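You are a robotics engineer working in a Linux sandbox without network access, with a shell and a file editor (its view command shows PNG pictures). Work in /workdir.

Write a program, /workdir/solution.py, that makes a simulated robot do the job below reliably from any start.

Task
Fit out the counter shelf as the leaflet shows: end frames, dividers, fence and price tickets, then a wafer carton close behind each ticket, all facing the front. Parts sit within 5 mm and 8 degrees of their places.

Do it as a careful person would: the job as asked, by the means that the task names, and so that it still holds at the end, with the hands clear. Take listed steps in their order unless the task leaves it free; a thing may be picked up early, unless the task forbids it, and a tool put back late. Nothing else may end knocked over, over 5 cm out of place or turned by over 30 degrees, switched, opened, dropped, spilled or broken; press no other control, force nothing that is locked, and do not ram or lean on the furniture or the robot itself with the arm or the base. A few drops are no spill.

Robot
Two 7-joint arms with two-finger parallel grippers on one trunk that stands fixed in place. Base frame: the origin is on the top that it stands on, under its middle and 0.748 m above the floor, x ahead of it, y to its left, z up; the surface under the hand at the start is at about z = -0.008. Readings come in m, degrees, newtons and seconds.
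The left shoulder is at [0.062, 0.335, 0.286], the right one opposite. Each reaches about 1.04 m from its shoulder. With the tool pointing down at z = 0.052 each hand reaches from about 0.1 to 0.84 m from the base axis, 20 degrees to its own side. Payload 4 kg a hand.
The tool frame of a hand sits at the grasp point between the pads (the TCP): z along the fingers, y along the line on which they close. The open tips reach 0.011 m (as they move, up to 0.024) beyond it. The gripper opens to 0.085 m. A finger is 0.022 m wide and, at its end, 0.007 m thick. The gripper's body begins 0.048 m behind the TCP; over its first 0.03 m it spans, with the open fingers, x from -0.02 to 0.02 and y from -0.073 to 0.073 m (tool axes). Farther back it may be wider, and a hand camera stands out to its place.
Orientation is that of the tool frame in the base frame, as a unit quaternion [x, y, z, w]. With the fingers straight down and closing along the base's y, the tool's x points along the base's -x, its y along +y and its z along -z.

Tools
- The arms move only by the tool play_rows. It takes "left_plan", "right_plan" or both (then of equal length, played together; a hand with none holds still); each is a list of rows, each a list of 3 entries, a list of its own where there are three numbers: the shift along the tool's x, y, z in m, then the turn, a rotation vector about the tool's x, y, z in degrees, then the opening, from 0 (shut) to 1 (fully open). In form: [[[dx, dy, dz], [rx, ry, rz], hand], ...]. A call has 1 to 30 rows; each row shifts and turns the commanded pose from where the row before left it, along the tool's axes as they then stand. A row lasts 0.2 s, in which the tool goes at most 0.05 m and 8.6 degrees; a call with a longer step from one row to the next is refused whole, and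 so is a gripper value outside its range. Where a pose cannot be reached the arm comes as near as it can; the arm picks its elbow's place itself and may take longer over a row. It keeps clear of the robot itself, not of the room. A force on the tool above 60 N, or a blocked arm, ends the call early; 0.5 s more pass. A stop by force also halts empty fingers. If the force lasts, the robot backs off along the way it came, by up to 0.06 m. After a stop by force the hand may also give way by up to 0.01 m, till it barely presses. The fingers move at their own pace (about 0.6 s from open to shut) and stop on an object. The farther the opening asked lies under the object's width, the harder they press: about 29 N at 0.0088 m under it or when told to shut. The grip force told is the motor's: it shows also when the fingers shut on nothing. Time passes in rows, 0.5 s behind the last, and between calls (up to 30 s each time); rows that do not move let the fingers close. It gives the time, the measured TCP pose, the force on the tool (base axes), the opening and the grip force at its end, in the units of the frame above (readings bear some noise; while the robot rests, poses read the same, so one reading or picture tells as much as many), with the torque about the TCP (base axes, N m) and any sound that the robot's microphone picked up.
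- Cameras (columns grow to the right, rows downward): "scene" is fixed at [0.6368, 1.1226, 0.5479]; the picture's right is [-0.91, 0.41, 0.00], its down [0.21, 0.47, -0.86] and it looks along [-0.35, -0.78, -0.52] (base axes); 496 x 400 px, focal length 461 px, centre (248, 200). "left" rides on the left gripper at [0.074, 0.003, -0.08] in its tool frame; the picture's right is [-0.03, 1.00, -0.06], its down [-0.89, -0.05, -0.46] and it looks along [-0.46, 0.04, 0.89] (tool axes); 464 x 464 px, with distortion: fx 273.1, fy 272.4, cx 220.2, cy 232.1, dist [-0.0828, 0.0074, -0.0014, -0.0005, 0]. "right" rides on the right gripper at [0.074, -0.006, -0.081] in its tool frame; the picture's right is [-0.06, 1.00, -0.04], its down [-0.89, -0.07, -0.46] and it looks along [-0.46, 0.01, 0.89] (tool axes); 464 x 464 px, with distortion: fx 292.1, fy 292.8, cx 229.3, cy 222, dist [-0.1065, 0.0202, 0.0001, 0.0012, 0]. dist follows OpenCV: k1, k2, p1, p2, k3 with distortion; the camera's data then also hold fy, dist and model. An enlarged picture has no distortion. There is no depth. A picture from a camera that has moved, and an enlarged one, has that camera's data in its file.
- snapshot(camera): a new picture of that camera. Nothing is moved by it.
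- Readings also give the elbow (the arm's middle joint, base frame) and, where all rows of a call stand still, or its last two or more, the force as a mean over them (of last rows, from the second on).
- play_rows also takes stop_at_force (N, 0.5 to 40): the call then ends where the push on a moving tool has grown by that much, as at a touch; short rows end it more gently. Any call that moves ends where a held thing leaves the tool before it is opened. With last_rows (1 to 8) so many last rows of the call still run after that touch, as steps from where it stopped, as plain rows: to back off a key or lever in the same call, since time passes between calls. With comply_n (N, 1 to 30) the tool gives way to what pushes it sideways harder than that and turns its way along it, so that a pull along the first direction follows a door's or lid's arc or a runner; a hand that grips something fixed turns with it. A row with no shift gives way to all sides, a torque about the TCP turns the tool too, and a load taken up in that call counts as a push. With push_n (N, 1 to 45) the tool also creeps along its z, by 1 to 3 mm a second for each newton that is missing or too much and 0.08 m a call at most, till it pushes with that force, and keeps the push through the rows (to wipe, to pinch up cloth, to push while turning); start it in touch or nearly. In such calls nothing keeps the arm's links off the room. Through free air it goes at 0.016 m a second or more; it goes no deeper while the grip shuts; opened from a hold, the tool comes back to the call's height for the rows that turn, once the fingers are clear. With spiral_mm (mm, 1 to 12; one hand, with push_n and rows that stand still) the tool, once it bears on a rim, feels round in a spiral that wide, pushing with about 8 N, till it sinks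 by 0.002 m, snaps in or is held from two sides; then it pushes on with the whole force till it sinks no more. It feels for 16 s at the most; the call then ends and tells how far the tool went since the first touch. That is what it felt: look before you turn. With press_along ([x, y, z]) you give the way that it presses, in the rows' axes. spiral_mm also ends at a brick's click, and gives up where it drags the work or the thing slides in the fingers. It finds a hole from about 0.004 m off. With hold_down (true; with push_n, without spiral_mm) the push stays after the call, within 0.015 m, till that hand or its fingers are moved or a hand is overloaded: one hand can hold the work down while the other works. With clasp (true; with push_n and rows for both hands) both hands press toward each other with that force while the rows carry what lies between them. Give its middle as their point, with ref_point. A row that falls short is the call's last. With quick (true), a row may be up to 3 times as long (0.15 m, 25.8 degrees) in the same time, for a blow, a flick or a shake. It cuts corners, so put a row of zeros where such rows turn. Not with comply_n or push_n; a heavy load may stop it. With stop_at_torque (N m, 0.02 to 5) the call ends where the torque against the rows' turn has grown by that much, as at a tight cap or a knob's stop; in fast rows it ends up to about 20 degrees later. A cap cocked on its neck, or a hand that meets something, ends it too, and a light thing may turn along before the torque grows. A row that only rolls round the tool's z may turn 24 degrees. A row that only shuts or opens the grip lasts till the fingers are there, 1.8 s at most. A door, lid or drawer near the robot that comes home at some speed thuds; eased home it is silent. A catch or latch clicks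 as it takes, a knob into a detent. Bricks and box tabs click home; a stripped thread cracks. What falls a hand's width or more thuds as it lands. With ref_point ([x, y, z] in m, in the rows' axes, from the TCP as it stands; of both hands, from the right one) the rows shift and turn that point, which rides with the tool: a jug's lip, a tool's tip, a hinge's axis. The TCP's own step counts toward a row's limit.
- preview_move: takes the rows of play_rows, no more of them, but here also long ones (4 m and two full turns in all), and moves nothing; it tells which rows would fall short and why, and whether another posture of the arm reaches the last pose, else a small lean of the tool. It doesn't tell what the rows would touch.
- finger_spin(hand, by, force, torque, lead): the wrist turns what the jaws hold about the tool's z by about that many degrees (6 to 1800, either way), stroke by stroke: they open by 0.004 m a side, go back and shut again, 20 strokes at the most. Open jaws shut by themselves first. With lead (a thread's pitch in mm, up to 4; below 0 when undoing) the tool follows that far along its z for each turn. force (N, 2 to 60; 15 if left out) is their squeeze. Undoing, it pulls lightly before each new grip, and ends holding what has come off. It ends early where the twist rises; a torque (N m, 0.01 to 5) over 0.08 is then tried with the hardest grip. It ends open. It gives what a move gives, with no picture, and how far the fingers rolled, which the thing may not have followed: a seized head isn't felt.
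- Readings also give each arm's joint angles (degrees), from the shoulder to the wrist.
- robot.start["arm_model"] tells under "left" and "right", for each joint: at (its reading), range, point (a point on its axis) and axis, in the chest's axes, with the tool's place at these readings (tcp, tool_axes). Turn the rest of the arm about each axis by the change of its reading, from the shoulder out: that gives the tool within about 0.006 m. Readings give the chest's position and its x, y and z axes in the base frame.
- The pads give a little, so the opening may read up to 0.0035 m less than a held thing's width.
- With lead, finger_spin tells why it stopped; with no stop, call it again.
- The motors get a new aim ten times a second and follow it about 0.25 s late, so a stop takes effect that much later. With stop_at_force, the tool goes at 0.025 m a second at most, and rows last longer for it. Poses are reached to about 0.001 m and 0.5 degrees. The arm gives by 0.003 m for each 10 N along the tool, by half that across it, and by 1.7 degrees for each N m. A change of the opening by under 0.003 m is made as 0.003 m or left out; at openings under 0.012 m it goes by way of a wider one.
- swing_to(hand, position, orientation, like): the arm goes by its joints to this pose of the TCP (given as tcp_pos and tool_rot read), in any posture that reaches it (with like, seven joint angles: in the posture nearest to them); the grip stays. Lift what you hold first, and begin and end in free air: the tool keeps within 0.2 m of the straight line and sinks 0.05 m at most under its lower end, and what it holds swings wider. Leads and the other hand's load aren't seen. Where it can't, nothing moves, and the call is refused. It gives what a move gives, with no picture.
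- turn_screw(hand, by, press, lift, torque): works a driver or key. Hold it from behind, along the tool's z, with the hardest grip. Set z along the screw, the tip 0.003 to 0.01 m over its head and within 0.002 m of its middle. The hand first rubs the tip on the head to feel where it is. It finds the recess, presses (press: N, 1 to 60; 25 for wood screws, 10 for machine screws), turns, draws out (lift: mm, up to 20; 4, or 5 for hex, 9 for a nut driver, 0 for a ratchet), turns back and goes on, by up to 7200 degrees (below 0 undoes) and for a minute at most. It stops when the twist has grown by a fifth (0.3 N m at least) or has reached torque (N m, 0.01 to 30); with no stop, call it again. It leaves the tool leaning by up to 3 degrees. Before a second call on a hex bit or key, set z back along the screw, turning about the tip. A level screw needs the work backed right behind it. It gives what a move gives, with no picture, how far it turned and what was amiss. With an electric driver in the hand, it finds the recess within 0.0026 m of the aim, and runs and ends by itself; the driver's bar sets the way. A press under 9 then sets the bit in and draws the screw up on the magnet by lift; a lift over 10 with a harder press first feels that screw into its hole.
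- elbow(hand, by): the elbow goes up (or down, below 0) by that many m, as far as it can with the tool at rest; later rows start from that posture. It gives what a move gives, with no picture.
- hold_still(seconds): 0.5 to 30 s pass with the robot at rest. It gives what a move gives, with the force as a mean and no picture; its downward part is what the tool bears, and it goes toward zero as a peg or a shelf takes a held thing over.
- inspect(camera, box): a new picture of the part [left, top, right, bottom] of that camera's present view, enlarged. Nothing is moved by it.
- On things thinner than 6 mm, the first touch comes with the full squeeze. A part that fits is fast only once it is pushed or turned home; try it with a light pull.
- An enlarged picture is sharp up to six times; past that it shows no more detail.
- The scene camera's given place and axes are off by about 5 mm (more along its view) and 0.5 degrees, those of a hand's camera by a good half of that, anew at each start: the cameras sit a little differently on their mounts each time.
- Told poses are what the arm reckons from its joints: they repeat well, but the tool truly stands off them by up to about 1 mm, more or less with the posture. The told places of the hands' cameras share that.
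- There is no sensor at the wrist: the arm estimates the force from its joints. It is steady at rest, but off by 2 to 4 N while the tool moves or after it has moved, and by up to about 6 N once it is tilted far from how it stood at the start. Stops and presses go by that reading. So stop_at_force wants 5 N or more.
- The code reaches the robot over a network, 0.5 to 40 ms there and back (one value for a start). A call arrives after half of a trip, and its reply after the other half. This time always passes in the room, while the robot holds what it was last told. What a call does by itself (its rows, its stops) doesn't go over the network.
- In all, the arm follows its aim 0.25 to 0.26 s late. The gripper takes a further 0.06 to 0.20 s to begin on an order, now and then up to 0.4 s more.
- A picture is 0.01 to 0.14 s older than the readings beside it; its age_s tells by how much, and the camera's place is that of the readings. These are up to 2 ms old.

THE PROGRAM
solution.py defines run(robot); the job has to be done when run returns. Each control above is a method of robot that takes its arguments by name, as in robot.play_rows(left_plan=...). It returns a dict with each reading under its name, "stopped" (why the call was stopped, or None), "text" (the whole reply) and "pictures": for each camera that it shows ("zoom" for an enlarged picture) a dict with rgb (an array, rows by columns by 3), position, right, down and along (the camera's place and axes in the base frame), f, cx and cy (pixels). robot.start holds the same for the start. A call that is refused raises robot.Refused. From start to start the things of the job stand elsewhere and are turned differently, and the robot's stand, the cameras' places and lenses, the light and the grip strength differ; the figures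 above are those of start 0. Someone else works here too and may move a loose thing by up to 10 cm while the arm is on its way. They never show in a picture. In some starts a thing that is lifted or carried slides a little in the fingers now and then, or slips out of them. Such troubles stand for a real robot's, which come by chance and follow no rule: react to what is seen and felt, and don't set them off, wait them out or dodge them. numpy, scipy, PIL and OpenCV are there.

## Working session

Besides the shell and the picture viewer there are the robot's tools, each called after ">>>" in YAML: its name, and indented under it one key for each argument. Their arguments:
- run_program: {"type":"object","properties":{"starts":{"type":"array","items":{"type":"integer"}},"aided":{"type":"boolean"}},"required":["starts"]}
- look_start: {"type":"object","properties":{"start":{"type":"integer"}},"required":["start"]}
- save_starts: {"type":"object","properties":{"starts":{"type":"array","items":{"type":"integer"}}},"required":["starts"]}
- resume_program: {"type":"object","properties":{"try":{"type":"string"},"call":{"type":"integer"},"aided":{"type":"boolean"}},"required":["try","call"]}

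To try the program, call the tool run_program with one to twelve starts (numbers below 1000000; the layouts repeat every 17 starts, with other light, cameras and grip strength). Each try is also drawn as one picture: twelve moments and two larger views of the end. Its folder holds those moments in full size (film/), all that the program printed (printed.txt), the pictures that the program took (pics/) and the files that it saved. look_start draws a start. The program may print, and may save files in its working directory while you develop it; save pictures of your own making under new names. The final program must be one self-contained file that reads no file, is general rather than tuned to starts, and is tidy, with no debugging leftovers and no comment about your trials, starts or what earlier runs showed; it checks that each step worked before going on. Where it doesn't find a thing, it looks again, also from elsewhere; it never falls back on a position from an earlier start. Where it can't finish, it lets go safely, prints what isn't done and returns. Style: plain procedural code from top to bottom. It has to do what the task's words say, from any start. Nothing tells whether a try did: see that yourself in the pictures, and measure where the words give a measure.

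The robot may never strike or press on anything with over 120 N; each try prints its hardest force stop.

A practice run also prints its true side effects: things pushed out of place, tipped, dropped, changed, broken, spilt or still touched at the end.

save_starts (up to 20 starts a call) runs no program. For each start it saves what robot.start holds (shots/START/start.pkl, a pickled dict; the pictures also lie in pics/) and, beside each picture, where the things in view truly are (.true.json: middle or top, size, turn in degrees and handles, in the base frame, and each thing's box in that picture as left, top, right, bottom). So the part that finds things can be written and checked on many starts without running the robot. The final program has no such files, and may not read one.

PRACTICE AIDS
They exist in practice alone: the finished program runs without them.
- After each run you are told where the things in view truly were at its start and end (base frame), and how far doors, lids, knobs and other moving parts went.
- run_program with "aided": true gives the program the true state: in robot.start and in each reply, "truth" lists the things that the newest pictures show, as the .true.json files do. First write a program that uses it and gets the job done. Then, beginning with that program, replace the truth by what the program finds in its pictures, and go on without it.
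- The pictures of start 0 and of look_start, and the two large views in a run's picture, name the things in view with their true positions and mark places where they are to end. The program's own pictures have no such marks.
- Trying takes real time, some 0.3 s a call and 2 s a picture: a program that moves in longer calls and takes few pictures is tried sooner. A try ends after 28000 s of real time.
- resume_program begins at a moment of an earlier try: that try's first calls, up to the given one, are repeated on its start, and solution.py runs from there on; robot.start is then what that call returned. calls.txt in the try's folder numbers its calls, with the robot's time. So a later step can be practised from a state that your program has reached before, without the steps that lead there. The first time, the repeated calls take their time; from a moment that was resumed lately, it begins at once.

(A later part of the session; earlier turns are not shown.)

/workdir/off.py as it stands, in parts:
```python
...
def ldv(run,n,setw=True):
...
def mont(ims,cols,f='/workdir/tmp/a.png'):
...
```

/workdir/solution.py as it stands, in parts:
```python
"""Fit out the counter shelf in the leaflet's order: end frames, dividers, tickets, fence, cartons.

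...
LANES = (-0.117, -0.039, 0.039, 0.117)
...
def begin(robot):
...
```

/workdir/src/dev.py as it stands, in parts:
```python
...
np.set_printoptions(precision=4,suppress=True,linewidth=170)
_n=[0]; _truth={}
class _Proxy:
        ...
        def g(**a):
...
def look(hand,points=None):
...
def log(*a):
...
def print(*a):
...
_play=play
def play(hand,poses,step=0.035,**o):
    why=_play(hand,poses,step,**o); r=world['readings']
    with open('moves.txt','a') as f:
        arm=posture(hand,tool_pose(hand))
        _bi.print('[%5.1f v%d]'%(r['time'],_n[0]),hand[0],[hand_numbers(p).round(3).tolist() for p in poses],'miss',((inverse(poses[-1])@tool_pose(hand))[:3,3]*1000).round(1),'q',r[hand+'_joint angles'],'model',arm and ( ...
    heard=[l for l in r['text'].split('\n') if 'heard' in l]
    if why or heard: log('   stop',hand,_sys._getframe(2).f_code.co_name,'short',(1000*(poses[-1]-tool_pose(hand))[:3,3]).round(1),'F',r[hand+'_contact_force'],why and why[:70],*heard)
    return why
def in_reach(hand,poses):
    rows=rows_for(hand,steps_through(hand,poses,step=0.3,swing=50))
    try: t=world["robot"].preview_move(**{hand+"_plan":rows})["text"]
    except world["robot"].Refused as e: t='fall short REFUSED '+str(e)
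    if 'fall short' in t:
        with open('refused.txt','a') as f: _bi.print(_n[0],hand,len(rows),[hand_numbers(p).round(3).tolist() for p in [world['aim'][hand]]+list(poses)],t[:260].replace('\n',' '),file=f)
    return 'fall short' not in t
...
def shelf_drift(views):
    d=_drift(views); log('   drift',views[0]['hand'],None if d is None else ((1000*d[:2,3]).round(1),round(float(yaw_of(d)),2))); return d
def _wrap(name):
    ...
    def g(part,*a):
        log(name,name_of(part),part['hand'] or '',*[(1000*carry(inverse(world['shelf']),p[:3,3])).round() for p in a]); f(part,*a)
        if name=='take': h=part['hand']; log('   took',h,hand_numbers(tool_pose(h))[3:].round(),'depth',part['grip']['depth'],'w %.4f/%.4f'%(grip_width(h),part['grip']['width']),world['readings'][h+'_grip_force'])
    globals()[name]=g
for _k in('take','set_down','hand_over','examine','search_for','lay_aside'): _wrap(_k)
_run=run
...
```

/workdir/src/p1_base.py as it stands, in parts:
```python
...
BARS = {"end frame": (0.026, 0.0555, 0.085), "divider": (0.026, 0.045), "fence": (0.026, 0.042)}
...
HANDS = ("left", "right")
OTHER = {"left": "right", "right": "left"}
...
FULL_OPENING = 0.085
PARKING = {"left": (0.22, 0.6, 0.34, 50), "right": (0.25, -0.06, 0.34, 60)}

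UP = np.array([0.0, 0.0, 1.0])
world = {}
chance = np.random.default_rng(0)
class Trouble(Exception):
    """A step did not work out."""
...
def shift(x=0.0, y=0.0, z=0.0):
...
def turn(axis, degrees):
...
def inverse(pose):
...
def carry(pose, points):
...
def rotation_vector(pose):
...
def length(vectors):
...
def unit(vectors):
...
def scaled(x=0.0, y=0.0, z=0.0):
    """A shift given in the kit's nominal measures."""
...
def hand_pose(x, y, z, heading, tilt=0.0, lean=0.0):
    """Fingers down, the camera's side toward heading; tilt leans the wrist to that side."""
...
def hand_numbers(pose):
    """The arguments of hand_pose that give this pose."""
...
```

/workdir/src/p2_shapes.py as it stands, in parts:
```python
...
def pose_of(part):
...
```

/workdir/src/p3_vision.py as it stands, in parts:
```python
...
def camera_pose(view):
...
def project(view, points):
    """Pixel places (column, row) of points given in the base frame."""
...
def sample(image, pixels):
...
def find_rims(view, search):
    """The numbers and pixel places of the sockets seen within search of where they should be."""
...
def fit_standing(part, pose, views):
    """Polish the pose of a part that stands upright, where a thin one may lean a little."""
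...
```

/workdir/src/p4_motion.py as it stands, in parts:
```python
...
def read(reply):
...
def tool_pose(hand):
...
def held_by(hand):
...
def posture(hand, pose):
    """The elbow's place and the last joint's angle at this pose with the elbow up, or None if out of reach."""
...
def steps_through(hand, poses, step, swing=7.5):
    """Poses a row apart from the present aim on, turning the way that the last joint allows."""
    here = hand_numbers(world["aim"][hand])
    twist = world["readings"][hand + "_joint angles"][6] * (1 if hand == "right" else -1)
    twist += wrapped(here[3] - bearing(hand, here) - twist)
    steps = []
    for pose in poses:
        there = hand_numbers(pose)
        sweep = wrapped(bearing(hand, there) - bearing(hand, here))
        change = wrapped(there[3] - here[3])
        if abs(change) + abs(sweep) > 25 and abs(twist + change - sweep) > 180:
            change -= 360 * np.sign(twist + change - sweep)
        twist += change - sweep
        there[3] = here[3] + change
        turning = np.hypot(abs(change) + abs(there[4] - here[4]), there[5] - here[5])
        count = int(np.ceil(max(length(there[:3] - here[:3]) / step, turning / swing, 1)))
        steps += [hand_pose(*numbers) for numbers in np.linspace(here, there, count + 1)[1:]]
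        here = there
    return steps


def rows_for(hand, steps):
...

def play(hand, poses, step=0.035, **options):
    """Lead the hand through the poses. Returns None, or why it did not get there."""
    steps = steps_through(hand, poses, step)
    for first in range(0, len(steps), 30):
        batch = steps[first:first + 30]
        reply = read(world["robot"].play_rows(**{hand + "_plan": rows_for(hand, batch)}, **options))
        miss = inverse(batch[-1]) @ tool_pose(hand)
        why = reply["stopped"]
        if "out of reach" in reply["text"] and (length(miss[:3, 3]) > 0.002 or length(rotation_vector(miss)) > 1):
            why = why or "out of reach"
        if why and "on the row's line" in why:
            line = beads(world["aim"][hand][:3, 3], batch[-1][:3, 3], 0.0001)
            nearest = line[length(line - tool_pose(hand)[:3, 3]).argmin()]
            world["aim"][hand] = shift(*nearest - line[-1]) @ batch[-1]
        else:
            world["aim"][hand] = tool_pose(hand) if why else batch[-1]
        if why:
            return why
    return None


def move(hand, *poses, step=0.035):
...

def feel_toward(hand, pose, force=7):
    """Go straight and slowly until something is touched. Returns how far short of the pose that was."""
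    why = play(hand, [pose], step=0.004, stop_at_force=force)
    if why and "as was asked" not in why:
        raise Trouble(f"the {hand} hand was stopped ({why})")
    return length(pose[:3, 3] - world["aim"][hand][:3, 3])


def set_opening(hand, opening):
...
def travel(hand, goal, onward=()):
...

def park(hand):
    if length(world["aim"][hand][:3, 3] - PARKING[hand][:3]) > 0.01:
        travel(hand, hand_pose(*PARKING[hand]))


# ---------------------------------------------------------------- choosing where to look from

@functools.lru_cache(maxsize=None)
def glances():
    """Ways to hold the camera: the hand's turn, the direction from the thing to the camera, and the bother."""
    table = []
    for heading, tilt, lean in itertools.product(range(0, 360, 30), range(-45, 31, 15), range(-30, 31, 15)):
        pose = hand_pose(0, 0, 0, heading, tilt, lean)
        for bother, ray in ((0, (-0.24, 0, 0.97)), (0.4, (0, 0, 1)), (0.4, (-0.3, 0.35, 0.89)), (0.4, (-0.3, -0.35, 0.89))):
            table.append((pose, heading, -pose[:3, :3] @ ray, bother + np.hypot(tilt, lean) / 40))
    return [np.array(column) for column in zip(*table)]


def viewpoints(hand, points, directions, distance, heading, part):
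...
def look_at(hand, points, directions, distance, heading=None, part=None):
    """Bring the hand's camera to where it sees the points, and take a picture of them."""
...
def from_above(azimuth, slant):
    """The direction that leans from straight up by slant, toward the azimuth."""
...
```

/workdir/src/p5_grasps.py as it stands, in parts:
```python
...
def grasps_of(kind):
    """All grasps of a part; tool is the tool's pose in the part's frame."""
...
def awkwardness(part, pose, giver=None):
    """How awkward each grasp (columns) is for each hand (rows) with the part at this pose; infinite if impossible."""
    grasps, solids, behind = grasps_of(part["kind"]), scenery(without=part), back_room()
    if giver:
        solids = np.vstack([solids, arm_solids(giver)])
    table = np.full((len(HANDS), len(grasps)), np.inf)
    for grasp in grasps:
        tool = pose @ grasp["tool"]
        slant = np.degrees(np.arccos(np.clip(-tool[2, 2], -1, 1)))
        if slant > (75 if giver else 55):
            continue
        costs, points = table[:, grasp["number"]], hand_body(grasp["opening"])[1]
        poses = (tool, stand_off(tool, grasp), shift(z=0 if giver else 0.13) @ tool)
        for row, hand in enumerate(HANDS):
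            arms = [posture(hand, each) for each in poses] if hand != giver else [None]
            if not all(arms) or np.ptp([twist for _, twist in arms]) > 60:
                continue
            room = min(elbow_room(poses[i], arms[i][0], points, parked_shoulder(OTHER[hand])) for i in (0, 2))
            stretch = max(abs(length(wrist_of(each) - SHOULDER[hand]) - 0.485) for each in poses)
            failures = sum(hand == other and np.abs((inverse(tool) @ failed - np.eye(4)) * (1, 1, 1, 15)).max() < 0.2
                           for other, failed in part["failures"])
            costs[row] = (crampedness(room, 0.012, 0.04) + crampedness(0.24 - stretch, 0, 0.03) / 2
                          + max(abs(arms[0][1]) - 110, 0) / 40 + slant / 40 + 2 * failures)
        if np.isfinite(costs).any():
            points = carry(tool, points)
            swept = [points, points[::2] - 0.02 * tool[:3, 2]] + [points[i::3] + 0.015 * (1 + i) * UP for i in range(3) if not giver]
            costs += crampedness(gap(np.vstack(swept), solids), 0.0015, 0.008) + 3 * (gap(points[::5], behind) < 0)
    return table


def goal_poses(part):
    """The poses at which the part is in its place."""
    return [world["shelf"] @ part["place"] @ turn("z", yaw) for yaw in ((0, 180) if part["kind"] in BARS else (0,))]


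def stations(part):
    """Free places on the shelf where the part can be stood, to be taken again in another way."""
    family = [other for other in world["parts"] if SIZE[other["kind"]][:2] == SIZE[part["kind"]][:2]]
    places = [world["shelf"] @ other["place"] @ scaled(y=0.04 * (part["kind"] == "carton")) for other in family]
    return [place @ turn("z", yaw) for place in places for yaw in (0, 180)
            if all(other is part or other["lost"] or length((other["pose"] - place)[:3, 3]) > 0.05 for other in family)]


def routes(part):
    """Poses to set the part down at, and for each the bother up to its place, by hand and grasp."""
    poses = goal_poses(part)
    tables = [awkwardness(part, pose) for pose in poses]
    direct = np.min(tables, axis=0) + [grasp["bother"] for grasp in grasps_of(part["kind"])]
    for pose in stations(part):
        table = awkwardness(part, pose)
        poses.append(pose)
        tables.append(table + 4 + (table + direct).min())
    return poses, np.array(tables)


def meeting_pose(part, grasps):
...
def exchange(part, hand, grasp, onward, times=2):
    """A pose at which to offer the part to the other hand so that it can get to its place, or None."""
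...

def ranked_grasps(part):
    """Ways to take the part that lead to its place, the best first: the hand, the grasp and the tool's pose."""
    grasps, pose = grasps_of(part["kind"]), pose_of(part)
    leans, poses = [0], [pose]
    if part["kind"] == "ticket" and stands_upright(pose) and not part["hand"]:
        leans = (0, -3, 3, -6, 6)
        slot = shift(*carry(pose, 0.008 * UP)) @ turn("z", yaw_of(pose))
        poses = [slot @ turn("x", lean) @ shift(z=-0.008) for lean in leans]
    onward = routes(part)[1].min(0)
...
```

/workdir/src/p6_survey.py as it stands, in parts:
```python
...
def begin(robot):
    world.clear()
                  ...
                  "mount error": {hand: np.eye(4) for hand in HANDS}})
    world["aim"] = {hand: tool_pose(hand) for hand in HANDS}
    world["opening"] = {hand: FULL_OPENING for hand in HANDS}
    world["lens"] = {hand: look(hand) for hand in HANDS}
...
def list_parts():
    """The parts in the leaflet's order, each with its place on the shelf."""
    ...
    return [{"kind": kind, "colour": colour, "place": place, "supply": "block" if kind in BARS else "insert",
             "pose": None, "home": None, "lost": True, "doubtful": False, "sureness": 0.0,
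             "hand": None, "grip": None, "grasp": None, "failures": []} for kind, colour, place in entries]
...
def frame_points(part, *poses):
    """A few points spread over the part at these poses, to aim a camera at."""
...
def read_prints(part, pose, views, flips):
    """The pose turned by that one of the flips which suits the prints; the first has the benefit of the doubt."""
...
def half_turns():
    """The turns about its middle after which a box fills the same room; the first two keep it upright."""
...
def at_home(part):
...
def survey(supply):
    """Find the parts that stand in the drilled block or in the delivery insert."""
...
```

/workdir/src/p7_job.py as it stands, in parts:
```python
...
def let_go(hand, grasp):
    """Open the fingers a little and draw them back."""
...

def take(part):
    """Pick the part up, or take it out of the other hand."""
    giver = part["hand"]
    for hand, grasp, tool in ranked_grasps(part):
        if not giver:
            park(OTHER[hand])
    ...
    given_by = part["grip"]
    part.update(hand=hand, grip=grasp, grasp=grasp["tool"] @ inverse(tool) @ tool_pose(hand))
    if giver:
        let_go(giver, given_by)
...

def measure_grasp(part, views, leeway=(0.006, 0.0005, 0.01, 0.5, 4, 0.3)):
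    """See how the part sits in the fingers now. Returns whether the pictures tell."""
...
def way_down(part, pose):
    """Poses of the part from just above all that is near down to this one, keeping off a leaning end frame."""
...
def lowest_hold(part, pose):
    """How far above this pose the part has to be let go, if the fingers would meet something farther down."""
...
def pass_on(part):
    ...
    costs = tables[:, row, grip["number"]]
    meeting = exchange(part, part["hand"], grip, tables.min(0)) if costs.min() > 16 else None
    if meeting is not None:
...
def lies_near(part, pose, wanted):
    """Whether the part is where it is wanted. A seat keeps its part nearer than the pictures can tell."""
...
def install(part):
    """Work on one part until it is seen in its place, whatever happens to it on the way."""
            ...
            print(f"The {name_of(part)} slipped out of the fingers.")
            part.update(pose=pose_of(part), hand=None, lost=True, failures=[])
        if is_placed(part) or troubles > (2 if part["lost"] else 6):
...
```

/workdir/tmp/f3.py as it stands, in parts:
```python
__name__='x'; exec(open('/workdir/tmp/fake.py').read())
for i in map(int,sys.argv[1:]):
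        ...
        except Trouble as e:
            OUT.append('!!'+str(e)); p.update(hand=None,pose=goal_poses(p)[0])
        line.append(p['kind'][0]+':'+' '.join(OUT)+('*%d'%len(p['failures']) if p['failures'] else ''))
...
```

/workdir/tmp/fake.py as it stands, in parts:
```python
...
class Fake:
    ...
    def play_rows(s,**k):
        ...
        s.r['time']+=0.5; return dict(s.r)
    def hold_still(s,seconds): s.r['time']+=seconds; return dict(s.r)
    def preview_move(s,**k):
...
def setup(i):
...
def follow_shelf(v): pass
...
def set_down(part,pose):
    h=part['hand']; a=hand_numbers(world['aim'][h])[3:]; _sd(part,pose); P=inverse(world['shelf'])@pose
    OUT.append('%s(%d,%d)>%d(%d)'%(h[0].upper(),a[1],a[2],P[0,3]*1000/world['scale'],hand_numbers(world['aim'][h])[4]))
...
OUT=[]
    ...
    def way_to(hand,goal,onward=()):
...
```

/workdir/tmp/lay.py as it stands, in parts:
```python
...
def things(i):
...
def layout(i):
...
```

```bash
cd /workdir; cat > tmp/pk.py <<'EOF'
exec(open('/workdir/off.py').read())
ims=[]
for run,n,x0 in (('015_start0',93,0.039),('015_start0',109,0.039),('015_start0',95,0.039),('015_start2',105,0.117),('015_start2',92,-0.039)):
    v=ldv(run,n); k=0.00008
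    X,Y=np.meshgrid(x0+np.arange(-0.048,0.048,k),np.arange(-0.046,-0.063,-k))
    P=carry(world['shelf'],world['scale']*np.stack([X,Y,0*X+0.032],-1)); uv=project(v,P)
    im=np.dstack([sample(v['rgb'][...,i]*1.0,uv) for i in (2,1,0)]); im=np.clip((im-20)*2.2,0,255).astype(np.uint8).copy()
    for x in range(-45,46): cv2.line(im,(int((x+48)/0.08),0),(int((x+48)/0.08),14 if x%10==0 else 9 if x%5==0 else 4),(0,255,255),1)
    for y in range(17): cv2.line(im,(600,int(y/0.08)),(612 if y==8 else 604,int(y/0.08)),(0,0,255),1)
    ims.append(im)
mont(ims,1)
EOF
python tmp/pk.py; ls pics runs/002_start0/pics runs/003_start0/pics runs/004_start0/pics runs/005_start0/pics | grep -v json | tr '\n' ' '; ls tmp | tr '\n' ' '
```

```text
pics:  runs/002_start0/pics: 000_left.png 000_right.png 000_scene.png  runs/003_start0/pics: 000_left.png 000_right.png 000_scene.png 003_left.png 004_zoom.png 005_zoom.png 006_zoom.png 007_zoom.png 008_zoom.png 011_left.png 012_zoom.png 013_zoom.png 014_zoom.png 017_left.png 018_zoom.png 019_zoom.png 020_zoom.png  runs/004_start0/pics: 000_left.png 000_right.png 000_scene.png 008_right.png 011_zoom.png 015_zoom.png 018_zoom.png 022_zoom.png 026_zoom.png 029_zoom.png 035_zoom.png 036_right.png 044_left.png 050_right.png 051_zoom.png 056_right.png 057_zoom.png 061_right.png 062_zoom.png  runs/005_start0/pics: 000_left.png 000_right.png 000_scene.png 005_left.png 006_zoom.png 007_zoom.png 008_zoom.png 012_left.png 013_zoom.png 014_zoom.png 015_zoom.png 019_left.png 020_zoom.png 021_zoom.png 024_left.png 025_zoom.png 026_zoom.png 030_left.png 031_zoom.png 032_zoom.png 036_left.png 037_zoom.png 038_zoom.png 042_left.png 043_zoom.png 044_zoom.png 047_left.png 048_zoom.png 049_zoom.png 050_zoom.png 054_left.png 055_zoom.png 056_zoom.png 057_zoom.png 061_left.png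 062_zoom.png 063_zoom.png 079_left.png 080_zoom.png 081_zoom.png 082_zoom.png 083_zoom.png 090_right.png 091_zoom.png 092_zoom.png 093_zoom.png a.png b.png ba.pk ba.py c1.py col.py f2.py f3.py f4.py f5.py fake.py lay.py lg.sh m1.py m2.py m3.py o1.txt o118.txt o12.txt o2.txt o27.txt o4.txt o45.txt o7.txt parts_014_start118.pk parts_014_start12.pk parts_014_start27.pk parts_014_start4.pk parts_014_start45.pk parts_014_start7.pk pk.py scenes0.png scenes1.png t1.py t2.py t3.py t4.py t5.py t6.py t7.py tab.py v1.py 
```

View /workdir/tmp/a.png

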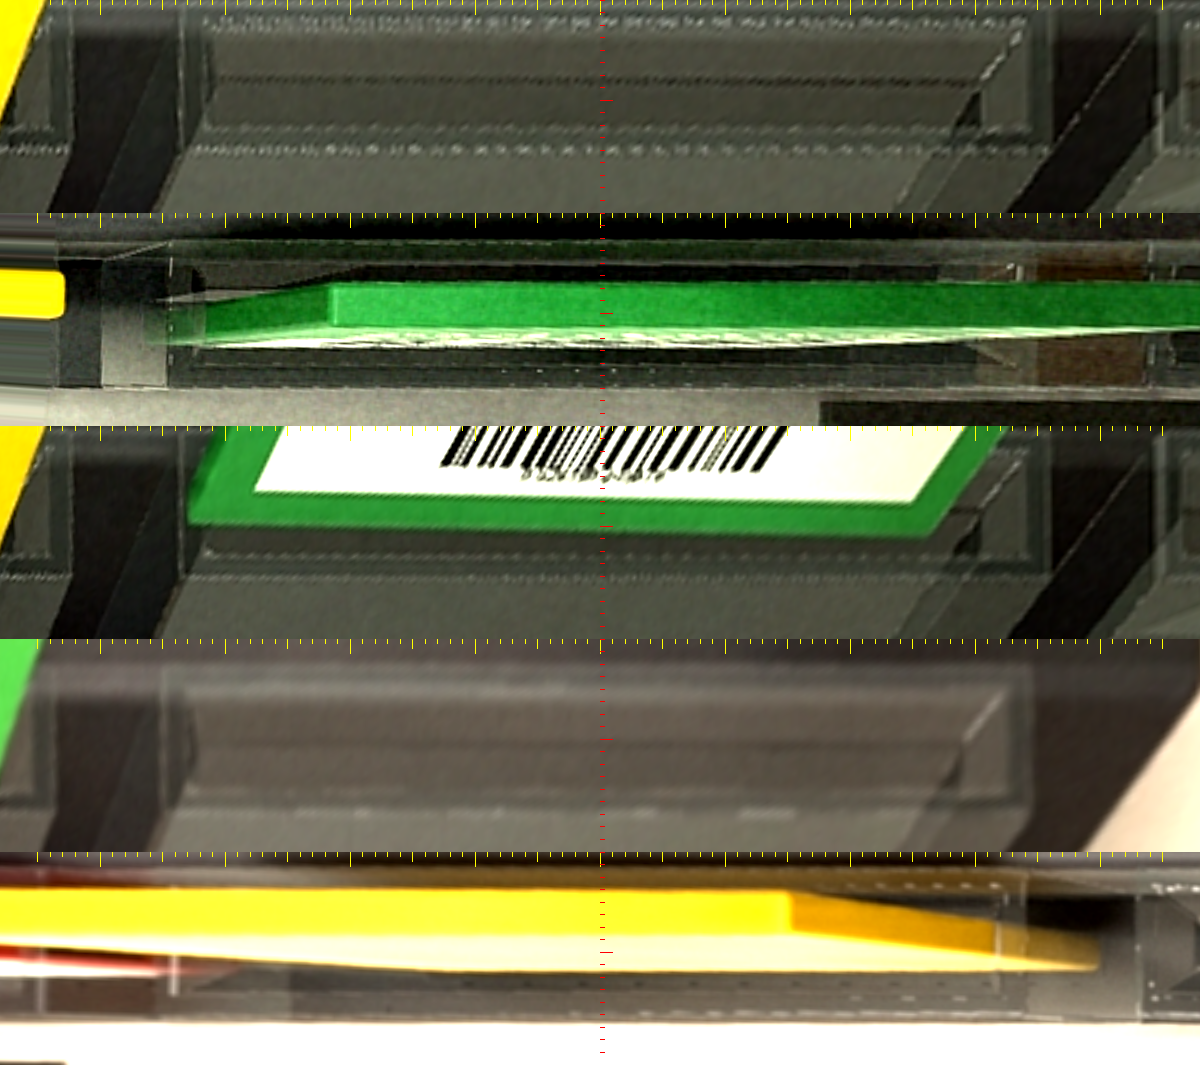

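```bash
cd /workdir/src; cp -r /workdir/src /tmp/src_bak2; cat > /workdir/tmp/ed.py <<'EOF'
import re,glob
def _f(n): return glob.glob(f'/workdir/src/p{n}_*.py')[0] if isinstance(n,int) else n
def rep(n,a,b,count=1):
    s=open(_f(n)).read(); assert a in s,('missing',n,a[:60]); assert count!=1 or s.count(a)==1,('many',n,a[:60]); open(_f(n),'w').write(s.replace(a,b))
def fun(n,name,new):
    s=open(_f(n)).read(); m=re.search(r'^(@.*\n)?def '+name+r'\(.*?(?=^\n\n(?:def |@|# --)|\Z)'.replace('.*?','[\\s\\S]*?'),s,re.M); assert m,name
    new=new.strip('\n')
    open(_f(n),'w').write(s[:m.start()]+new+'\n'+s[m.end():] if new else s[:m.start()-2]+s[m.end():])
EOF
python - <<'EOF'
exec(open('/workdir/tmp/ed.py').read())
fun(4,'play','''
def play(hand, poses, step=0.035, **options):
    """Lead the hand through the poses. Returns None, or why it did not get there."""
    steps = steps_through(hand, poses, step)
    for first in range(0, len(steps), 30):
        batch = steps[first:first + 30]
        reply = read(world["robot"].play_rows(**{hand + "_plan": rows_for(hand, batch)}, **options))
        miss = inverse(batch[-1]) @ tool_pose(hand)
        if reply["stopped"]:
            return reply["stopped"]
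        if "out of reach" in reply["text"] and (length(miss[:3, 3]) > 0.003 or length(rotation_vector(miss)) > 1.5):
            return "out of reach"
    return None
''')
fun(4,'feel_toward','''
def feel_toward(hand, pose, force=7):
    """Go straight and slowly until something is touched. Returns how far short of the pose that was."""
    why = play(hand, [pose], step=0.004, stop_at_force=force)
    if why and "as was asked" not in why:
        raise Trouble(f"the {hand} hand was stopped ({why})")
    return length((pose - tool_pose(hand))[:3, 3]) if why else 0
''')
fun(4,'park','''
def park(hand):
    """Take the hand out of the way and untwist its arm, whose elbow wanders as it works."""
    pose, other = hand_pose(*PARKING[hand]), OTHER[hand]
    if length((tool_pose(hand) - pose)[:3, 3]) > 0.015:
        way = way_to(hand, pose)
        if way is None and not held_by(other):
            move(other, *way_to(other, hand_pose(*PARKING[other])) or [])
            way = way_to(hand, pose)
        if way is None:
            rise(hand, 0.28)
        else:
            move(hand, *way)
    twisted = np.abs(np.subtract(world["readings"][hand + "_joint angles"], PARKED_JOINTS[hand])).max() > 15
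    if twisted and tool_pose(hand)[2, 3] > world["counter"] + 0.22:
        read(world["robot"].swing_to(hand=hand, position=pose[:3, 3].tolist(), like=PARKED_JOINTS[hand],
                                     orientation=Rotation.from_matrix(pose[:3, :3]).as_quat().tolist()))
''')
fun(4,'rise','''
def rise(hand, height=0.2):
    """Lift the hand straight up to this height above the counter, as far as the arm reaches."""
    pose = tool_pose(hand)
    lifts = np.arange(world["counter"] + height - pose[2, 3], 0.003, -0.01)
    lift = next((lift for lift in lifts if posture(hand, shift(z=lift) @ pose)), 0)
    if lift:
        move(hand, shift(z=lift) @ pose, step=0.02)
''')
rep(6,'''    world["aim"] = {hand: tool_pose(hand) for hand in HANDS}\n''','')
for n in (4,7): rep(n,'world["aim"][hand]','tool_pose(hand)',0)
rep('/workdir/src/dev.py',"world['aim'][hand]",'tool_pose(hand)',0)
rep('/workdir/tmp/fake.py',"world['aim'][hand]",'tool_pose(hand)',0)
rep('/workdir/tmp/fake.py',"world['aim'][h]",'tool_pose(h)',0)
rep(1,'''"right": (0.25, -0.06, 0.34, 60)}\n''','''"right": (0.25, -0.06, 0.34, 60)}
PARKED_JOINTS = {"left": [-39, 0, 20, 101, 0, 80, 10], "right": [55, 3, 0, 97, 0, 79, 4]}\n''')
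fun(5,'goal_poses','''
def goal_poses(part):
    """The poses at which the part is in its place, or out of the way if it has to wait for its turn."""
    place = world["shelf"] @ part["place"]
    if part["waiting"]:
        return [pose for pose in stations(part) if abs((inverse(place) @ pose)[0, 3]) > 0.03]
    return [place @ turn("z", yaw) for yaw in ((0, 180) if part["kind"] in BARS else (0,))]
''')
rep(5,'scaled(y=0.04 * (part["kind"] == "carton"))','scaled(y=0.065 * (part["kind"] == "carton"))')
fun(5,'routes','''
def routes(part):
    """Poses to set the part down at, and for each the bother up to its goal, by hand and grasp."""
    goals, stops = goal_poses(part), [] if part["waiting"] else stations(part)
    tables = np.array([awkwardness(part, pose) for pose in goals + stops])
    bother = [grasp["bother"] for grasp in grasps_of(part["kind"])]
    rest_of_way = np.array([0] * len(goals) + [np.inf] * len(stops))[:, None, None]
    for _ in range(3):
        onward = (tables + rest_of_way).min(0) + bother
        rest_of_way = np.minimum(rest_of_way, EXTRA_CARRY + (tables + onward).min((1, 2), keepdims=True))
    return goals + stops, tables + rest_of_way
''')
fun(5,'ranked_grasps','''
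def ranked_grasps(part, onward):
    """Ways to take the part that lead to its goal, the best first: the bother, the hand and the grasp."""
    grasps = grasps_of(part["kind"])
    costs = awkwardness(part, pose_of(part), part["hand"]) + np.minimum(onward, HAND_OVER) + [grasp["bother"] for grasp in grasps]
    for row, number in zip(*np.unravel_index(np.argsort(costs, axis=None)[:24], costs.shape)):
        hand, grasp = HANDS[row], grasps[number]
        if np.isfinite(costs[row, number]):
            if np.isfinite(onward[row, number]) or exchange(part, hand, grasp, onward) is not None:
                yield costs[row, number], hand, grasp
''')
rep(1,'''\nUP = np.array''','''\n# What a detour is worth when grasps are weighed against each other.
EXTRA_CARRY, HAND_OVER = 4, 16

UP = np.array''')
rep(7,'costs.min() > 16','costs.min() > HAND_OVER')
rep(6,'"doubtful": False, "sureness"','"doubtful": False, "waiting": False, "sureness"')
rep(7,'''    for hand, grasp, tool in ranked_grasps(part):
''','''    if part["kind"] == "ticket" and not giver:
        make_room(part)
    for _, hand, grasp in ranked_grasps(part, routes(part)[1].min(0)):
        tool = pose_of(part) @ grasp["tool"]
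''')
rep(7,'''def take(part):''','''def make_room(part):
    """If a carton in the insert keeps the hands from this part, stand it at the back of the shelf till its turn comes."""
    for carton in world["parts"]:
        if carton["kind"] == "carton" and not carton["lost"] and at_home(carton):
            if length((carton["pose"] - part["pose"])[:3, 3]) < 0.085:
                onward, bothers = routes(part)[1].min(0), []
                for carton["lost"] in (True, False):
                    bothers.append(next(ranked_grasps(part, onward), [np.inf])[0])
                if bothers[0] + EXTRA_CARRY < bothers[1]:
                    carton["waiting"] = True
                    install(carton)
                    carton["waiting"] = False


def take(part):''')
rep(7,'''    part.update(hand=hand, grip=grasp, grasp=grasp["tool"] @ inverse(tool) @ tool_pose(hand))
''','''    x, _, z = (inverse(tool) @ tool_pose(hand))[:3, 3]
    part.update(hand=hand, grip=grasp, grasp=grasp["tool"] @ shift(x, 0, z))
''')
fun(7,'watch','''
def watch(part, points, earlier=()):
    """The earlier pictures of the held part and, if the free hand gets a view, one more from another side."""
    closing = tool_pose(part["hand"])[:3, 1]
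    directions = np.array([from_above(azimuth, slant) for azimuth in range(0, 360, 15) for slant in (5, 25, 45, 58)])
    suitable = np.abs(directions @ closing) > 0.6
    for view in earlier:
        suitable &= directions @ unit(camera_pose(view)[:3, 3] - points.mean(0)) < 0.85
    try:
        return [*earlier, look_at(OTHER[part["hand"]], points, directions[suitable], 0.27, part=part)]
    except Trouble:
        return [*earlier]
''')
fun(7,'set_down','''
def present(part, pose):
    """Carry the held part to above this pose, and let the free hand see how it sits in the fingers."""
    hand, watcher = part["hand"], OTHER[part["hand"]]
    park(watcher)
    travel(hand, way_down(part, pose)[0] @ part["grasp"], [pose @ part["grasp"]])
    set_opening(watcher, FULL_OPENING)
    points = frame_points(part, pose_of(part), pose)
    views = watch(part, points)
    if views and not measure_grasp(part, views):
        views = watch(part, points, views)
        if not measure_grasp(part, views, (0.01, 0.001, 0.012, 2, 12, 1)):
            raise Trouble("it cannot be made out in the fingers")
    flip = inverse(read_prints(part, pose_of(part), views, half_turns())) @ pose_of(part)
    if not np.allclose(flip, np.eye(4)):
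        tool = flip @ part["grip"]["tool"]
        part.update(grasp=flip @ part["grasp"],
                    grip=min(grasps_of(part["kind"]), key=lambda grasp: np.abs(grasp["tool"] - tool).sum()))
        raise Trouble("it is the wrong way round")
    if not in_reach(hand, [pose @ part["grasp"]]):
        park(watcher)


def seat(part, pose):
    """Lower the held part to this pose; where it meets a rim, probe round about until it goes in."""
    hand, height, way = part["hand"], lowest_hold(part, pose), way_down(part, pose)
    probes = [carry(turn("z", angle), (radius, 0, 0))
              for radius, angles in ((0, [0, 0]), (0.0015, (90, 270, 0, 180)), (0.0025, (45, 225, 135, 315)), (0.0033, (90, 270, 0, 180)))
              for angle in angles]
    above = (way[0] - pose)[2, 3]
    for probe in probes:
        steps = [each for each in way[:-1] if (each - pose)[2, 3] < above + 0.001] or [shift(z=above) @ pose]
        for each in steps + [shift(z=height) @ pose]:
            if feel_toward(hand, each @ shift(*probe) @ part["grasp"]):
                break
        measure_grasp(part, [look(OTHER[hand], frame_points(part, pose_of(part)))], (0.002, 0.0002, 0.008, 0.2, 3, 0.2))
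        if (pose_of(part) - pose)[2, 3] < max(height + 0.003, 0.008):
            return
        feel_toward(hand, shift(z=0.008) @ tool_pose(hand), force=15)
        above = (pose_of(part) - pose)[2, 3]
    raise Trouble("it does not go in")


def set_down(part, pose):
    """Bring the held part to this pose on the shelf, let go of it and see that it stands there."""
    hand, place = part["hand"], inverse(world["shelf"]) @ pose
    part["failures"].append((hand, pose @ part["grip"]["tool"]))
    present(part, pose)
    follow_shelf([look(each) for each in HANDS])
    pose = world["shelf"] @ place
    seat(part, pose)
    part["failures"].pop()
    part.update(hand=None, pose=pose, doubtful=True)
    let_go(hand, part["grip"])
    seen_at, match, seen = fit_standing(part, pose, [look(each, frame_points(part, pose)) for each in HANDS])
    if match > 0.6 and seen > 0.15 and lies_near(part, seen_at, pose):
        part.update(pose=seen_at, doubtful=False)
''')
rep(7,', lost=True, failures=[])',', lost=True)')
rep(7,'leeway=(0.006, 0.0005, 0.01, 0.5, 4, 0.3)','leeway=(0.006, 0.0004, 0.01, 0.4, 4, 0.3)')
rep(5,'solids), 0.0015, 0.008)','solids), 0.002, 0.008)')
rep('/workdir/src/dev.py',"log('   drift',views[0]['hand'],","log('   drift',[len(find_rims(v,0.005)[0]) for v in views],")
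rep('/workdir/src/dev.py',"    why=_play(hand,poses,step,**o); r=world['readings']\n","    if world['readings']['time']>_LIMIT: raise RuntimeError('dev time limit')\n    why=_play(hand,poses,step,**o); r=world['readings']\n    if not poses: return why\n")
rep('/workdir/src/dev.py',"_n=[0]; _truth={}","_n=[0]; _truth={}; _LIMIT=1300")
rep('/workdir/tmp/fake.py',"    def hold_still(","""    def swing_to(s,hand,position,orientation,like):
        if length(s.T[hand][:3,3]-position)>0.02: OUT.append('SWING')
        s.T[hand]=hand_pose(*PARKING[hand]); s.play_rows(**{hand+'_plan':[[[0,0,0],[0,0,0],s.r[hand+'_grip_width']/0.085]]}); s.r[hand+'_joint angles']=like; return dict(s.r)
    def hold_still(""")
rep('/workdir/tmp/fake.py',"OUT.append('%s(%d,%d)>%d(%d)'%(h[0].upper(),a[1],a[2],P[0,3]*1000/world['scale'],hand_numbers(tool_pose(h))[4]))","OUT.append('%s%s(%d)>%d'%('W'*part['waiting'],h[0].upper(),round(a[1]),round(P[0,3]*1000/world['scale'])))")
EOF
grep -n '"aim"\|'"'aim'" *.py ../tmp/fake.py | grep -v "^x"; cd ..; (timeout 560 python tmp/f3.py 0 1 2 3 4 5 6 7 8 2>&1 | tail -20 > tmp/o1.txt &  timeout 560 python tmp/f3.py 9 10 11 12 13 14 15 16 2>&1 | tail -20 > tmp/o2.txt; wait); cat tmp/o1.txt tmp/o2.txt | sed 's/e:L>-156 | e:L>156 | d:L>-78 | d:L>0 | d:L>78 |//'
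```

```text
0  t:L(10)>-117 | t:WR>39 L(32)>-39 | t:WR>117 R>39 | t:L(32)>117*2 | f:L>0 | c:L>-117 | c:L>-39 | c:L>39 | c:R>117 651 92
1 e:L>-156 | e:L>156 | d:L>-78 | d:L(-10)>0 | d:L>78 | t:L(32)>-39 L>-117 | t:WR>117 L(10)>-39 | t:WL>-117 L(32)>39 | t:R>117 | f:L>0 | c:!!the left hand has no clear way*1 | c:L>-39 | c:L>39 | c:L>117 660 78
2  t:WL>-39 L(10)>-117 | t:WR(-20)>39 L(32)>-39 | t:R(32)>39 L>39 | t:R(-10)>117 | f:L>0 | c:L>-117 | c:L>-39 | c:L>39 | c:L>117 682 97
3  t:L(20)>-117 | t:WR>117 L(32)>-39 | t:WL>-117 R(-10)>39 | t:L(32)>117 R>117 | f:L>0 | c:L>-117 | c:L>-39 | c:L>39 | c:L>117 696 89
4 e:L>-156 | e:L(10)>156 | d:L>-78 | d:L>0 | d:L>78 | t:L(32)>-39 L>-117 | t:WR(-10)>117 L(32)>-39 | t:L-HO R-HO L(-25)>39 | t:L-HO !!the left hand has no clear way | f:L>0 | c:L>-117 | c:L>-39 | c:L>39 | c:L>117 684 76
5 e:L>-156 | e:L>156 | d:L>-78 | d:L(10)>0 | d:L>78 | t:WL>-117 L(20)>-117 | t:R(20)>39 L(10)>-39*1 | t:R(-32)>39 | t:!!no hand can get at it*3 | f:L>0 | c:L>-117 | c:!!the left hand has no clear way*1 | c:L>39 | c:L>117 590 97
9  t:!!no hand can get at it*1 | t:WR>117 L(20)>-39 L>-39 | t:WR(-20)>39 R-HO !!the right hand has no clear way | t:L(32)>117 | f:L>0 | c:L>-117 | c:L>-39 | c:L>39 | c:L(10)>117 641 82
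10  t:L(32)>-39 L>-117 | t:L(45)>-39 | t:WR>117 R(-10)>39 | t:L-HO !!the left hand has no clear way | f:!!no hand can get at it*24 | c:L>-117*2 | c:L>-39 | c:L>39 | c:R>117 576 167
11  t:L(10)>-117 L>-117 | t:WR>117 L(20)>-39 | t:WL>-117 R>39 | t:R-HO L-HO R-HO L(38)>117 | f:L(10)>0 | c:L>-117 | c:L>-39 | c:L>39 | c:L(10)>117 760 96
12  t:WR>117 L(20)>-117 | t:WR(-10)>39 R(32)>-39 | t:!!no hand can get at it | t:R>117 | f:L>0 | c:L>-117 | c:L>-39 | c:L>39 | c:R>117 583 85
13  t:WR(-20)>39 L(45)>-39 L>-117 | t:L(32)>-39 | t:!!no hand can get at it | t:WR(-10)>117 R(-10)>117 | f:L>0 | c:L>-117 | c:L>-39 | c:L>39 | c:L>117 612 89
```

```bash
cd /workdir; cat > tmp/f6.py <<'EOF'
__name__='x'; exec(open('/workdir/tmp/fake.py').read())
for i in map(int,sys.argv[1:]):
    SH=setup(i); world['shelf']=SH; world['parts']=list_parts(); look_round=lambda *a:[]; polish=lambda p,P,*a,**k:(P,1,1); park=rise=lambda h:0; survey('block'); survey('insert')
    for p in world['parts'][:5]: p['pose']=goal_poses(p)[0]
    s,z,O,a,c,b,T=layout(i); I=shift(*c,z+0.004)@turn('z',np.degrees(b))
    for p in world['parts'][5:9]: p['lost']=True
    t=world['parts'][5]; G=grasps_of('ticket'); lean=np.array([np.degrees(np.arctan2(-g['tool'][0,2],-g['tool'][2,2])) for g in G])
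    def rng(A): return '/'.join('%d..%d'%(round(lean[np.isfinite(r)].min()),round(lean[np.isfinite(r)].max())) if np.isfinite(r).any() else '-' for r in A).ljust(15)
    S={};P={}
    for k,(y,x) in enumerate(itertools.product((-.0975,-.1425),(-.045,.045))):
        for f in (0,1):
            pose=I@scaled(x,y)@turn('z',180*f); S[k,f,0]=S[k,f,1]=awkwardness(t,pose)
            if k<2:
                cn=min(world['parts'][10:],key=lambda c:length((c['pose']-pose)[:3,3])); cn['lost']=True; S[k,f,1]=awkwardness(t,pose); cn['lost']=False
            P[k,f]=awkwardness(t,SH@world['parts'][5+k]['place']@turn('z',180*f))
    pickle.dump((S,P,np.array([g['bother'] for g in G])),open(f'/workdir/tmp/tab{i}.pk','wb'))
    print('%2d'%i,*[rng(S[k,0,1]) for k in range(4)],'|',*[rng(P[k,0]) for k in range(4)],flush=True)
EOF
(timeout 560 python tmp/f6.py 0 1 2 3 4 5 6 7 8 2>&1 | tail -20 > tmp/o1.txt &  timeout 560 python tmp/f6.py 9 10 11 12 13 14 15 16 2>&1 | tail -20 > tmp/o2.txt; wait); cat tmp/o1.txt tmp/o2.txt; python tmp/lay.py | cut -c1-130 | grep -v "^\["
```

```text
 0 32..32/0..32    10..10/-20..10  32..45/10..45   10..20/-10..45  | -20..0/32..45   -45..0/10..45   -45..-20/0..45  -45..-32/-10..0
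 1 32..32/-20..32  10..20/-32..20  32..32/10..32   10..20/-10..20  | -45..10/32..45  -45..10/20..45  -45..-10/10..45 -45..-32/-10..20
 2 32..32/-20..32  10..20/-32..20  -/32..32        20..20/-10..20  | -20..10/45..45  -45..10/32..45  -45..0/20..45   -45..-10/0..20 
 3 32..32/-32..32  10..20/-32..20  32..32/20..32   20..20/-10..20  | -45..10/32..45  -45..0/20..45   -45..-10/10..45 -45..-32/-10..20
 4 -/-20..-10      32..32/-20..32  -45..-45/-      32..45/10..45   | -20..10/-       -45..10/45..45  -45..0/-        -45..-10/-     
 5 -/20..32        20..20/-32..20  45..45/-        20..20/0..20    | -45..10/45..45  -45..10/32..45  -45..0/10..45   -45..-20/0..20 
 6 -/20..20        20..20/-32..20  45..45/45..45   20..45/0..45    | -45..10/45..45  -45..0/32..32   -45..0/20..20   -45..-20/0..10 
 7 32..32/-10..32  10..10/-32..10  32..45/10..45   10..45/-10..45  | -45..10/32..45  -45..10/10..45  -45..0/0..45    -45..-10/-20..20
 8 -/-20..32       20..20/-32..20  -45..45/-       32..45/0..45    | -45..10/45..45  -45..10/32..32  -45..0/20..20   -45..-20/0..10 
 9 -/-             20..20/-32..20  45..45/45..45   32..32/0..45    | -20..10/45..45  -45..10/32..32  -45..0/20..20   -45..-10/10..10
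10 -45..-45/20..32 20..20/-32..45  45..45/45..45   20..45/0..45    | -45..10/32..45  -45..10/20..45  -45..-10/0..45  -45..-20/-10..20
11 20..20/-32..20  10..10/-32..10  32..32/0..32    10..10/-10..10  | -20..0/32..45   -45..0/20..45   -45..-20/0..45  -45..-32/-10..0
12 -45..-45/-32..32 20..20/-32..20  45..45/-        20..45/0..45    | -20..10/32..45  -45..0/20..45   -45..0/10..32   -45..-20/0..20 
13 -45..-45/-20..-10 32..32/-20..32  -45..-45/-      32..32/10..32   | -20..10/45..45  -45..10/32..45  -45..0/20..45   -45..-10/10..20
14 -45..-32/-20..32 32..32/-32..32  -45..-45/-      32..45/10..45   | -20..10/45..45  -45..10/32..45  -45..0/10..45   -45..-10/0..20 
15 32..32/-20..32  10..10/-32..10  32..32/10..32   10..20/-10..20  | -45..10/32..32  -45..0/20..20   -45..-10/10..10 -45..-32/-     
16 20..20/-20..20  0..10/-32..10   32..32/0..32    10..10/-20..45  | -45..10/32..32  -45..0/20..20   -45..-20/-      -45..-32/-     
0 0.964 pk L [299, 232, 173, 130] R [821, 753, 686, 622] tk L [138, 203, 107, 184] base rel outer tk [-85. -67.] flip ['y', 'g', '
1 1.065 pk L [338, 263, 195, 143] R [865, 788, 712, 638] tk L [146, 206, 105, 180] base rel outer tk [-63. -84.] flip ['r', 'y', '
2 0.946 pk L [386, 317, 252, 192] R [891, 824, 757, 692] tk L [141, 184, 101, 156] base rel outer tk [-41. -92.] flip ['y', 'g']
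3 1.006 pk L [313, 246, 189, 152] R [860, 784, 708, 634] tk L [147, 194, 105, 165] base rel outer tk [-44. -95.] flip ['r', 'y']
4 0.988 pk L [439, 362, 285, 208] R [929, 869, 812, 758] tk L [132, 141, 89, 102] base rel outer tk [ 30. -84.] flip ['r', 'y', 'g
5 1.065 pk L [370, 293, 221, 161] R [898, 821, 744, 669] tk L [127, 172, 80, 141] base rel outer tk [-23. -77.] flip ['r']
6 1.033 pk L [374, 296, 221, 151] R [906, 834, 763, 695] tk L [128, 162, 82, 129] base rel outer tk [ -7. -82.] flip ['r', 'y', 'g
7 0.991 pk L [350, 288, 235, 199] R [819, 746, 674, 604] tk L [138, 196, 100, 172] base rel outer tk [-64. -78.] flip ['r', 'y', '
8 0.985 pk L [372, 299, 229, 163] R [889, 821, 754, 689] tk L [142, 160, 97, 123] base rel outer tk [ 13. -97.] flip []
9 0.979 pk L [387, 312, 239, 168] R [902, 836, 772, 711] tk L [129, 159, 85, 126] base rel outer tk [ -5. -85.] flip ['r', 'g', 'p
10 0.982 pk L [341, 277, 220, 179] R [835, 763, 693, 623] tk L [126, 166, 83, 135] base rel outer tk [-21. -81.] flip []
11 0.935 pk L [284, 221, 167, 132] R [840, 770, 701, 632] tk L [154, 216, 124, 196] base rel outer tk [-95. -80.] flip ['y']
12 0.946 pk L [374, 305, 238, 176] R [855, 791, 730, 671] tk L [136, 168, 93, 136] base rel outer tk [-15. -93.] flip ['r', 'g']
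13 0.929 pk L [402, 334, 268, 206] R [893, 828, 765, 703] tk L [134, 150, 93, 115] base rel outer tk [ 15. -92.] flip ['y', 'g']
14 0.94 pk L [384, 318, 255, 200] R [881, 813, 746, 681] tk L [144, 156, 103, 119] base rel outer tk [  21. -101.] flip ['r', 'g']
15 1.015 pk L [314, 239, 168, 110] R [863, 791, 722, 654] tk L [143, 206, 107, 183] base rel outer tk [-75. -76.] flip ['r', 'y']
16 1.021 pk L [302, 225, 152, 90] R [853, 783, 716, 652] tk L [153, 218, 118, 195] base rel outer tk [-86. -81.] flip ['r']
```

```bash
cd /workdir; cat runs/015*/refused.txt | sed 's/.*\]\] //' | sed 's/[0-9.]\+/N/g;s/\(N, \)\+//g' | sort | uniq -c | sort -rn | head -8; cat > tmp/mk6.py <<'EOF'
exec(open('/workdir/off.py').read())
sys.path.insert(0,'/workdir/tmp'); from lay import things,layout
L=[]
for i in range(17):
    s,z,O,a,c,b,T=layout(i); L.append([round(float(v),4) for v in (s,z,*O,np.degrees(a),*c,np.degrees(b))])
keys=[[t['centre'][:2] for t in things(i) if t['name']=='counter shelf'][0] for i in range(4)]
open('/workdir/src/x6.py','w').write('''
LAY=%r; KEYS=%r
def run(robot):
    begin(robot); t=robot.start['truth']; t=t['things'] if isinstance(t,dict) else t
    me=KEYS.index([x['centre'][:2] for x in t if x['name']=='counter shelf'][0])
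    for h in ('right','left'): t0=world['readings']['time']; park(h); log(h,world['readings'][h+'_joint angles'],hand_numbers(tool_pose(h)),world['readings']['text'][:200])
    out=[]
    for i in [(4,9,2),(5,13,1),(15,12,6),(16,0,14)][me]:
        s,z,ox,oy,a,cx,cy,b=LAY[i]; world['scale']=s
        places=[shift(cx,cy,z+.004)@turn('z',b)@scaled(x,y) for y in(-.0975,-.1425) for x in(-.045,.045)]+[shift(ox,oy,z)@turn('z',a)@scaled(x,-.054,.008) for x in LANES]
        for (k,P),h,side in itertools.product(enumerate(places),HANDS,(0,180)):
            for kind,lean in [('f',l) for l in(-60,-45,-32,-20,-10,0,10,20,32,45,60)]+[('e',l) for l in(-20,0,10,20,32)]:
                if kind=='f': T=P@shift(0.014*np.sign(lean)*(abs(lean)>15),0,.05*s)@turn('y',lean)@turn('x',180)@turn('z',side)@shift(z=.017-.024)
                else: T=P@shift(0,0,.05*s)@turn('x',180-lean)@turn('z',90+side)@shift(z=.017-.019)
                rows=rows_for(h,steps_through(h,[shift(z=0.2)@T,T],step=0.3,swing=50))
                try: tx=robot.preview_move(**{h+'_plan':rows})['text']
                except robot.Refused as e: tx='REFUSED '+str(e)
                out.append((i,k,h,side,kind,lean,T,len(rows),tx[:500]))
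    _pk.dump(out,open('prev.pk','wb'))
'''%(L,keys))
EOF
python tmp/mk6.py; cd src; cat p[0-9]_*.py dev.py x6.py > ../solution.py
```

```text
    742 left hand would fall short: row N (row N: joint N at its end (N is at the shoulder); short by N m and N degrees; another posture of the arm reaches the last pose)
    168 left hand would fall short: row N (row N: the arm would meet the other arm; short by N m and N degrees; no clear posture reaches the last pose from here; it does with the tool turned by [--N] degrees about the base axes)
    123 left hand would fall short: row N (row N: the arm would meet the other arm; short by N m and N degrees; another posture of the arm reaches the last pose)
     32 right hand would fall short: row N (row N: the arm would meet the robot's body; short by N m and N degrees; another posture of the arm reaches the last pose)
     13 left hand would fall short: row N (row N: the arm would meet the robot's body; short by N m and N degrees; another posture of the arm reaches the last pose)
      3 right hand would fall short: row N (row N: joint N at its end (N is at the shoulder); short by N m and N degrees; another posture of the arm reaches the last pose)
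      2 right hand would fall short: row N (row N: the arm would meet the robot's body; short by N m and N degrees; no clear posture reaches the last pose from here; it does with the tool turned by [-N] degrees about the base axes)
```

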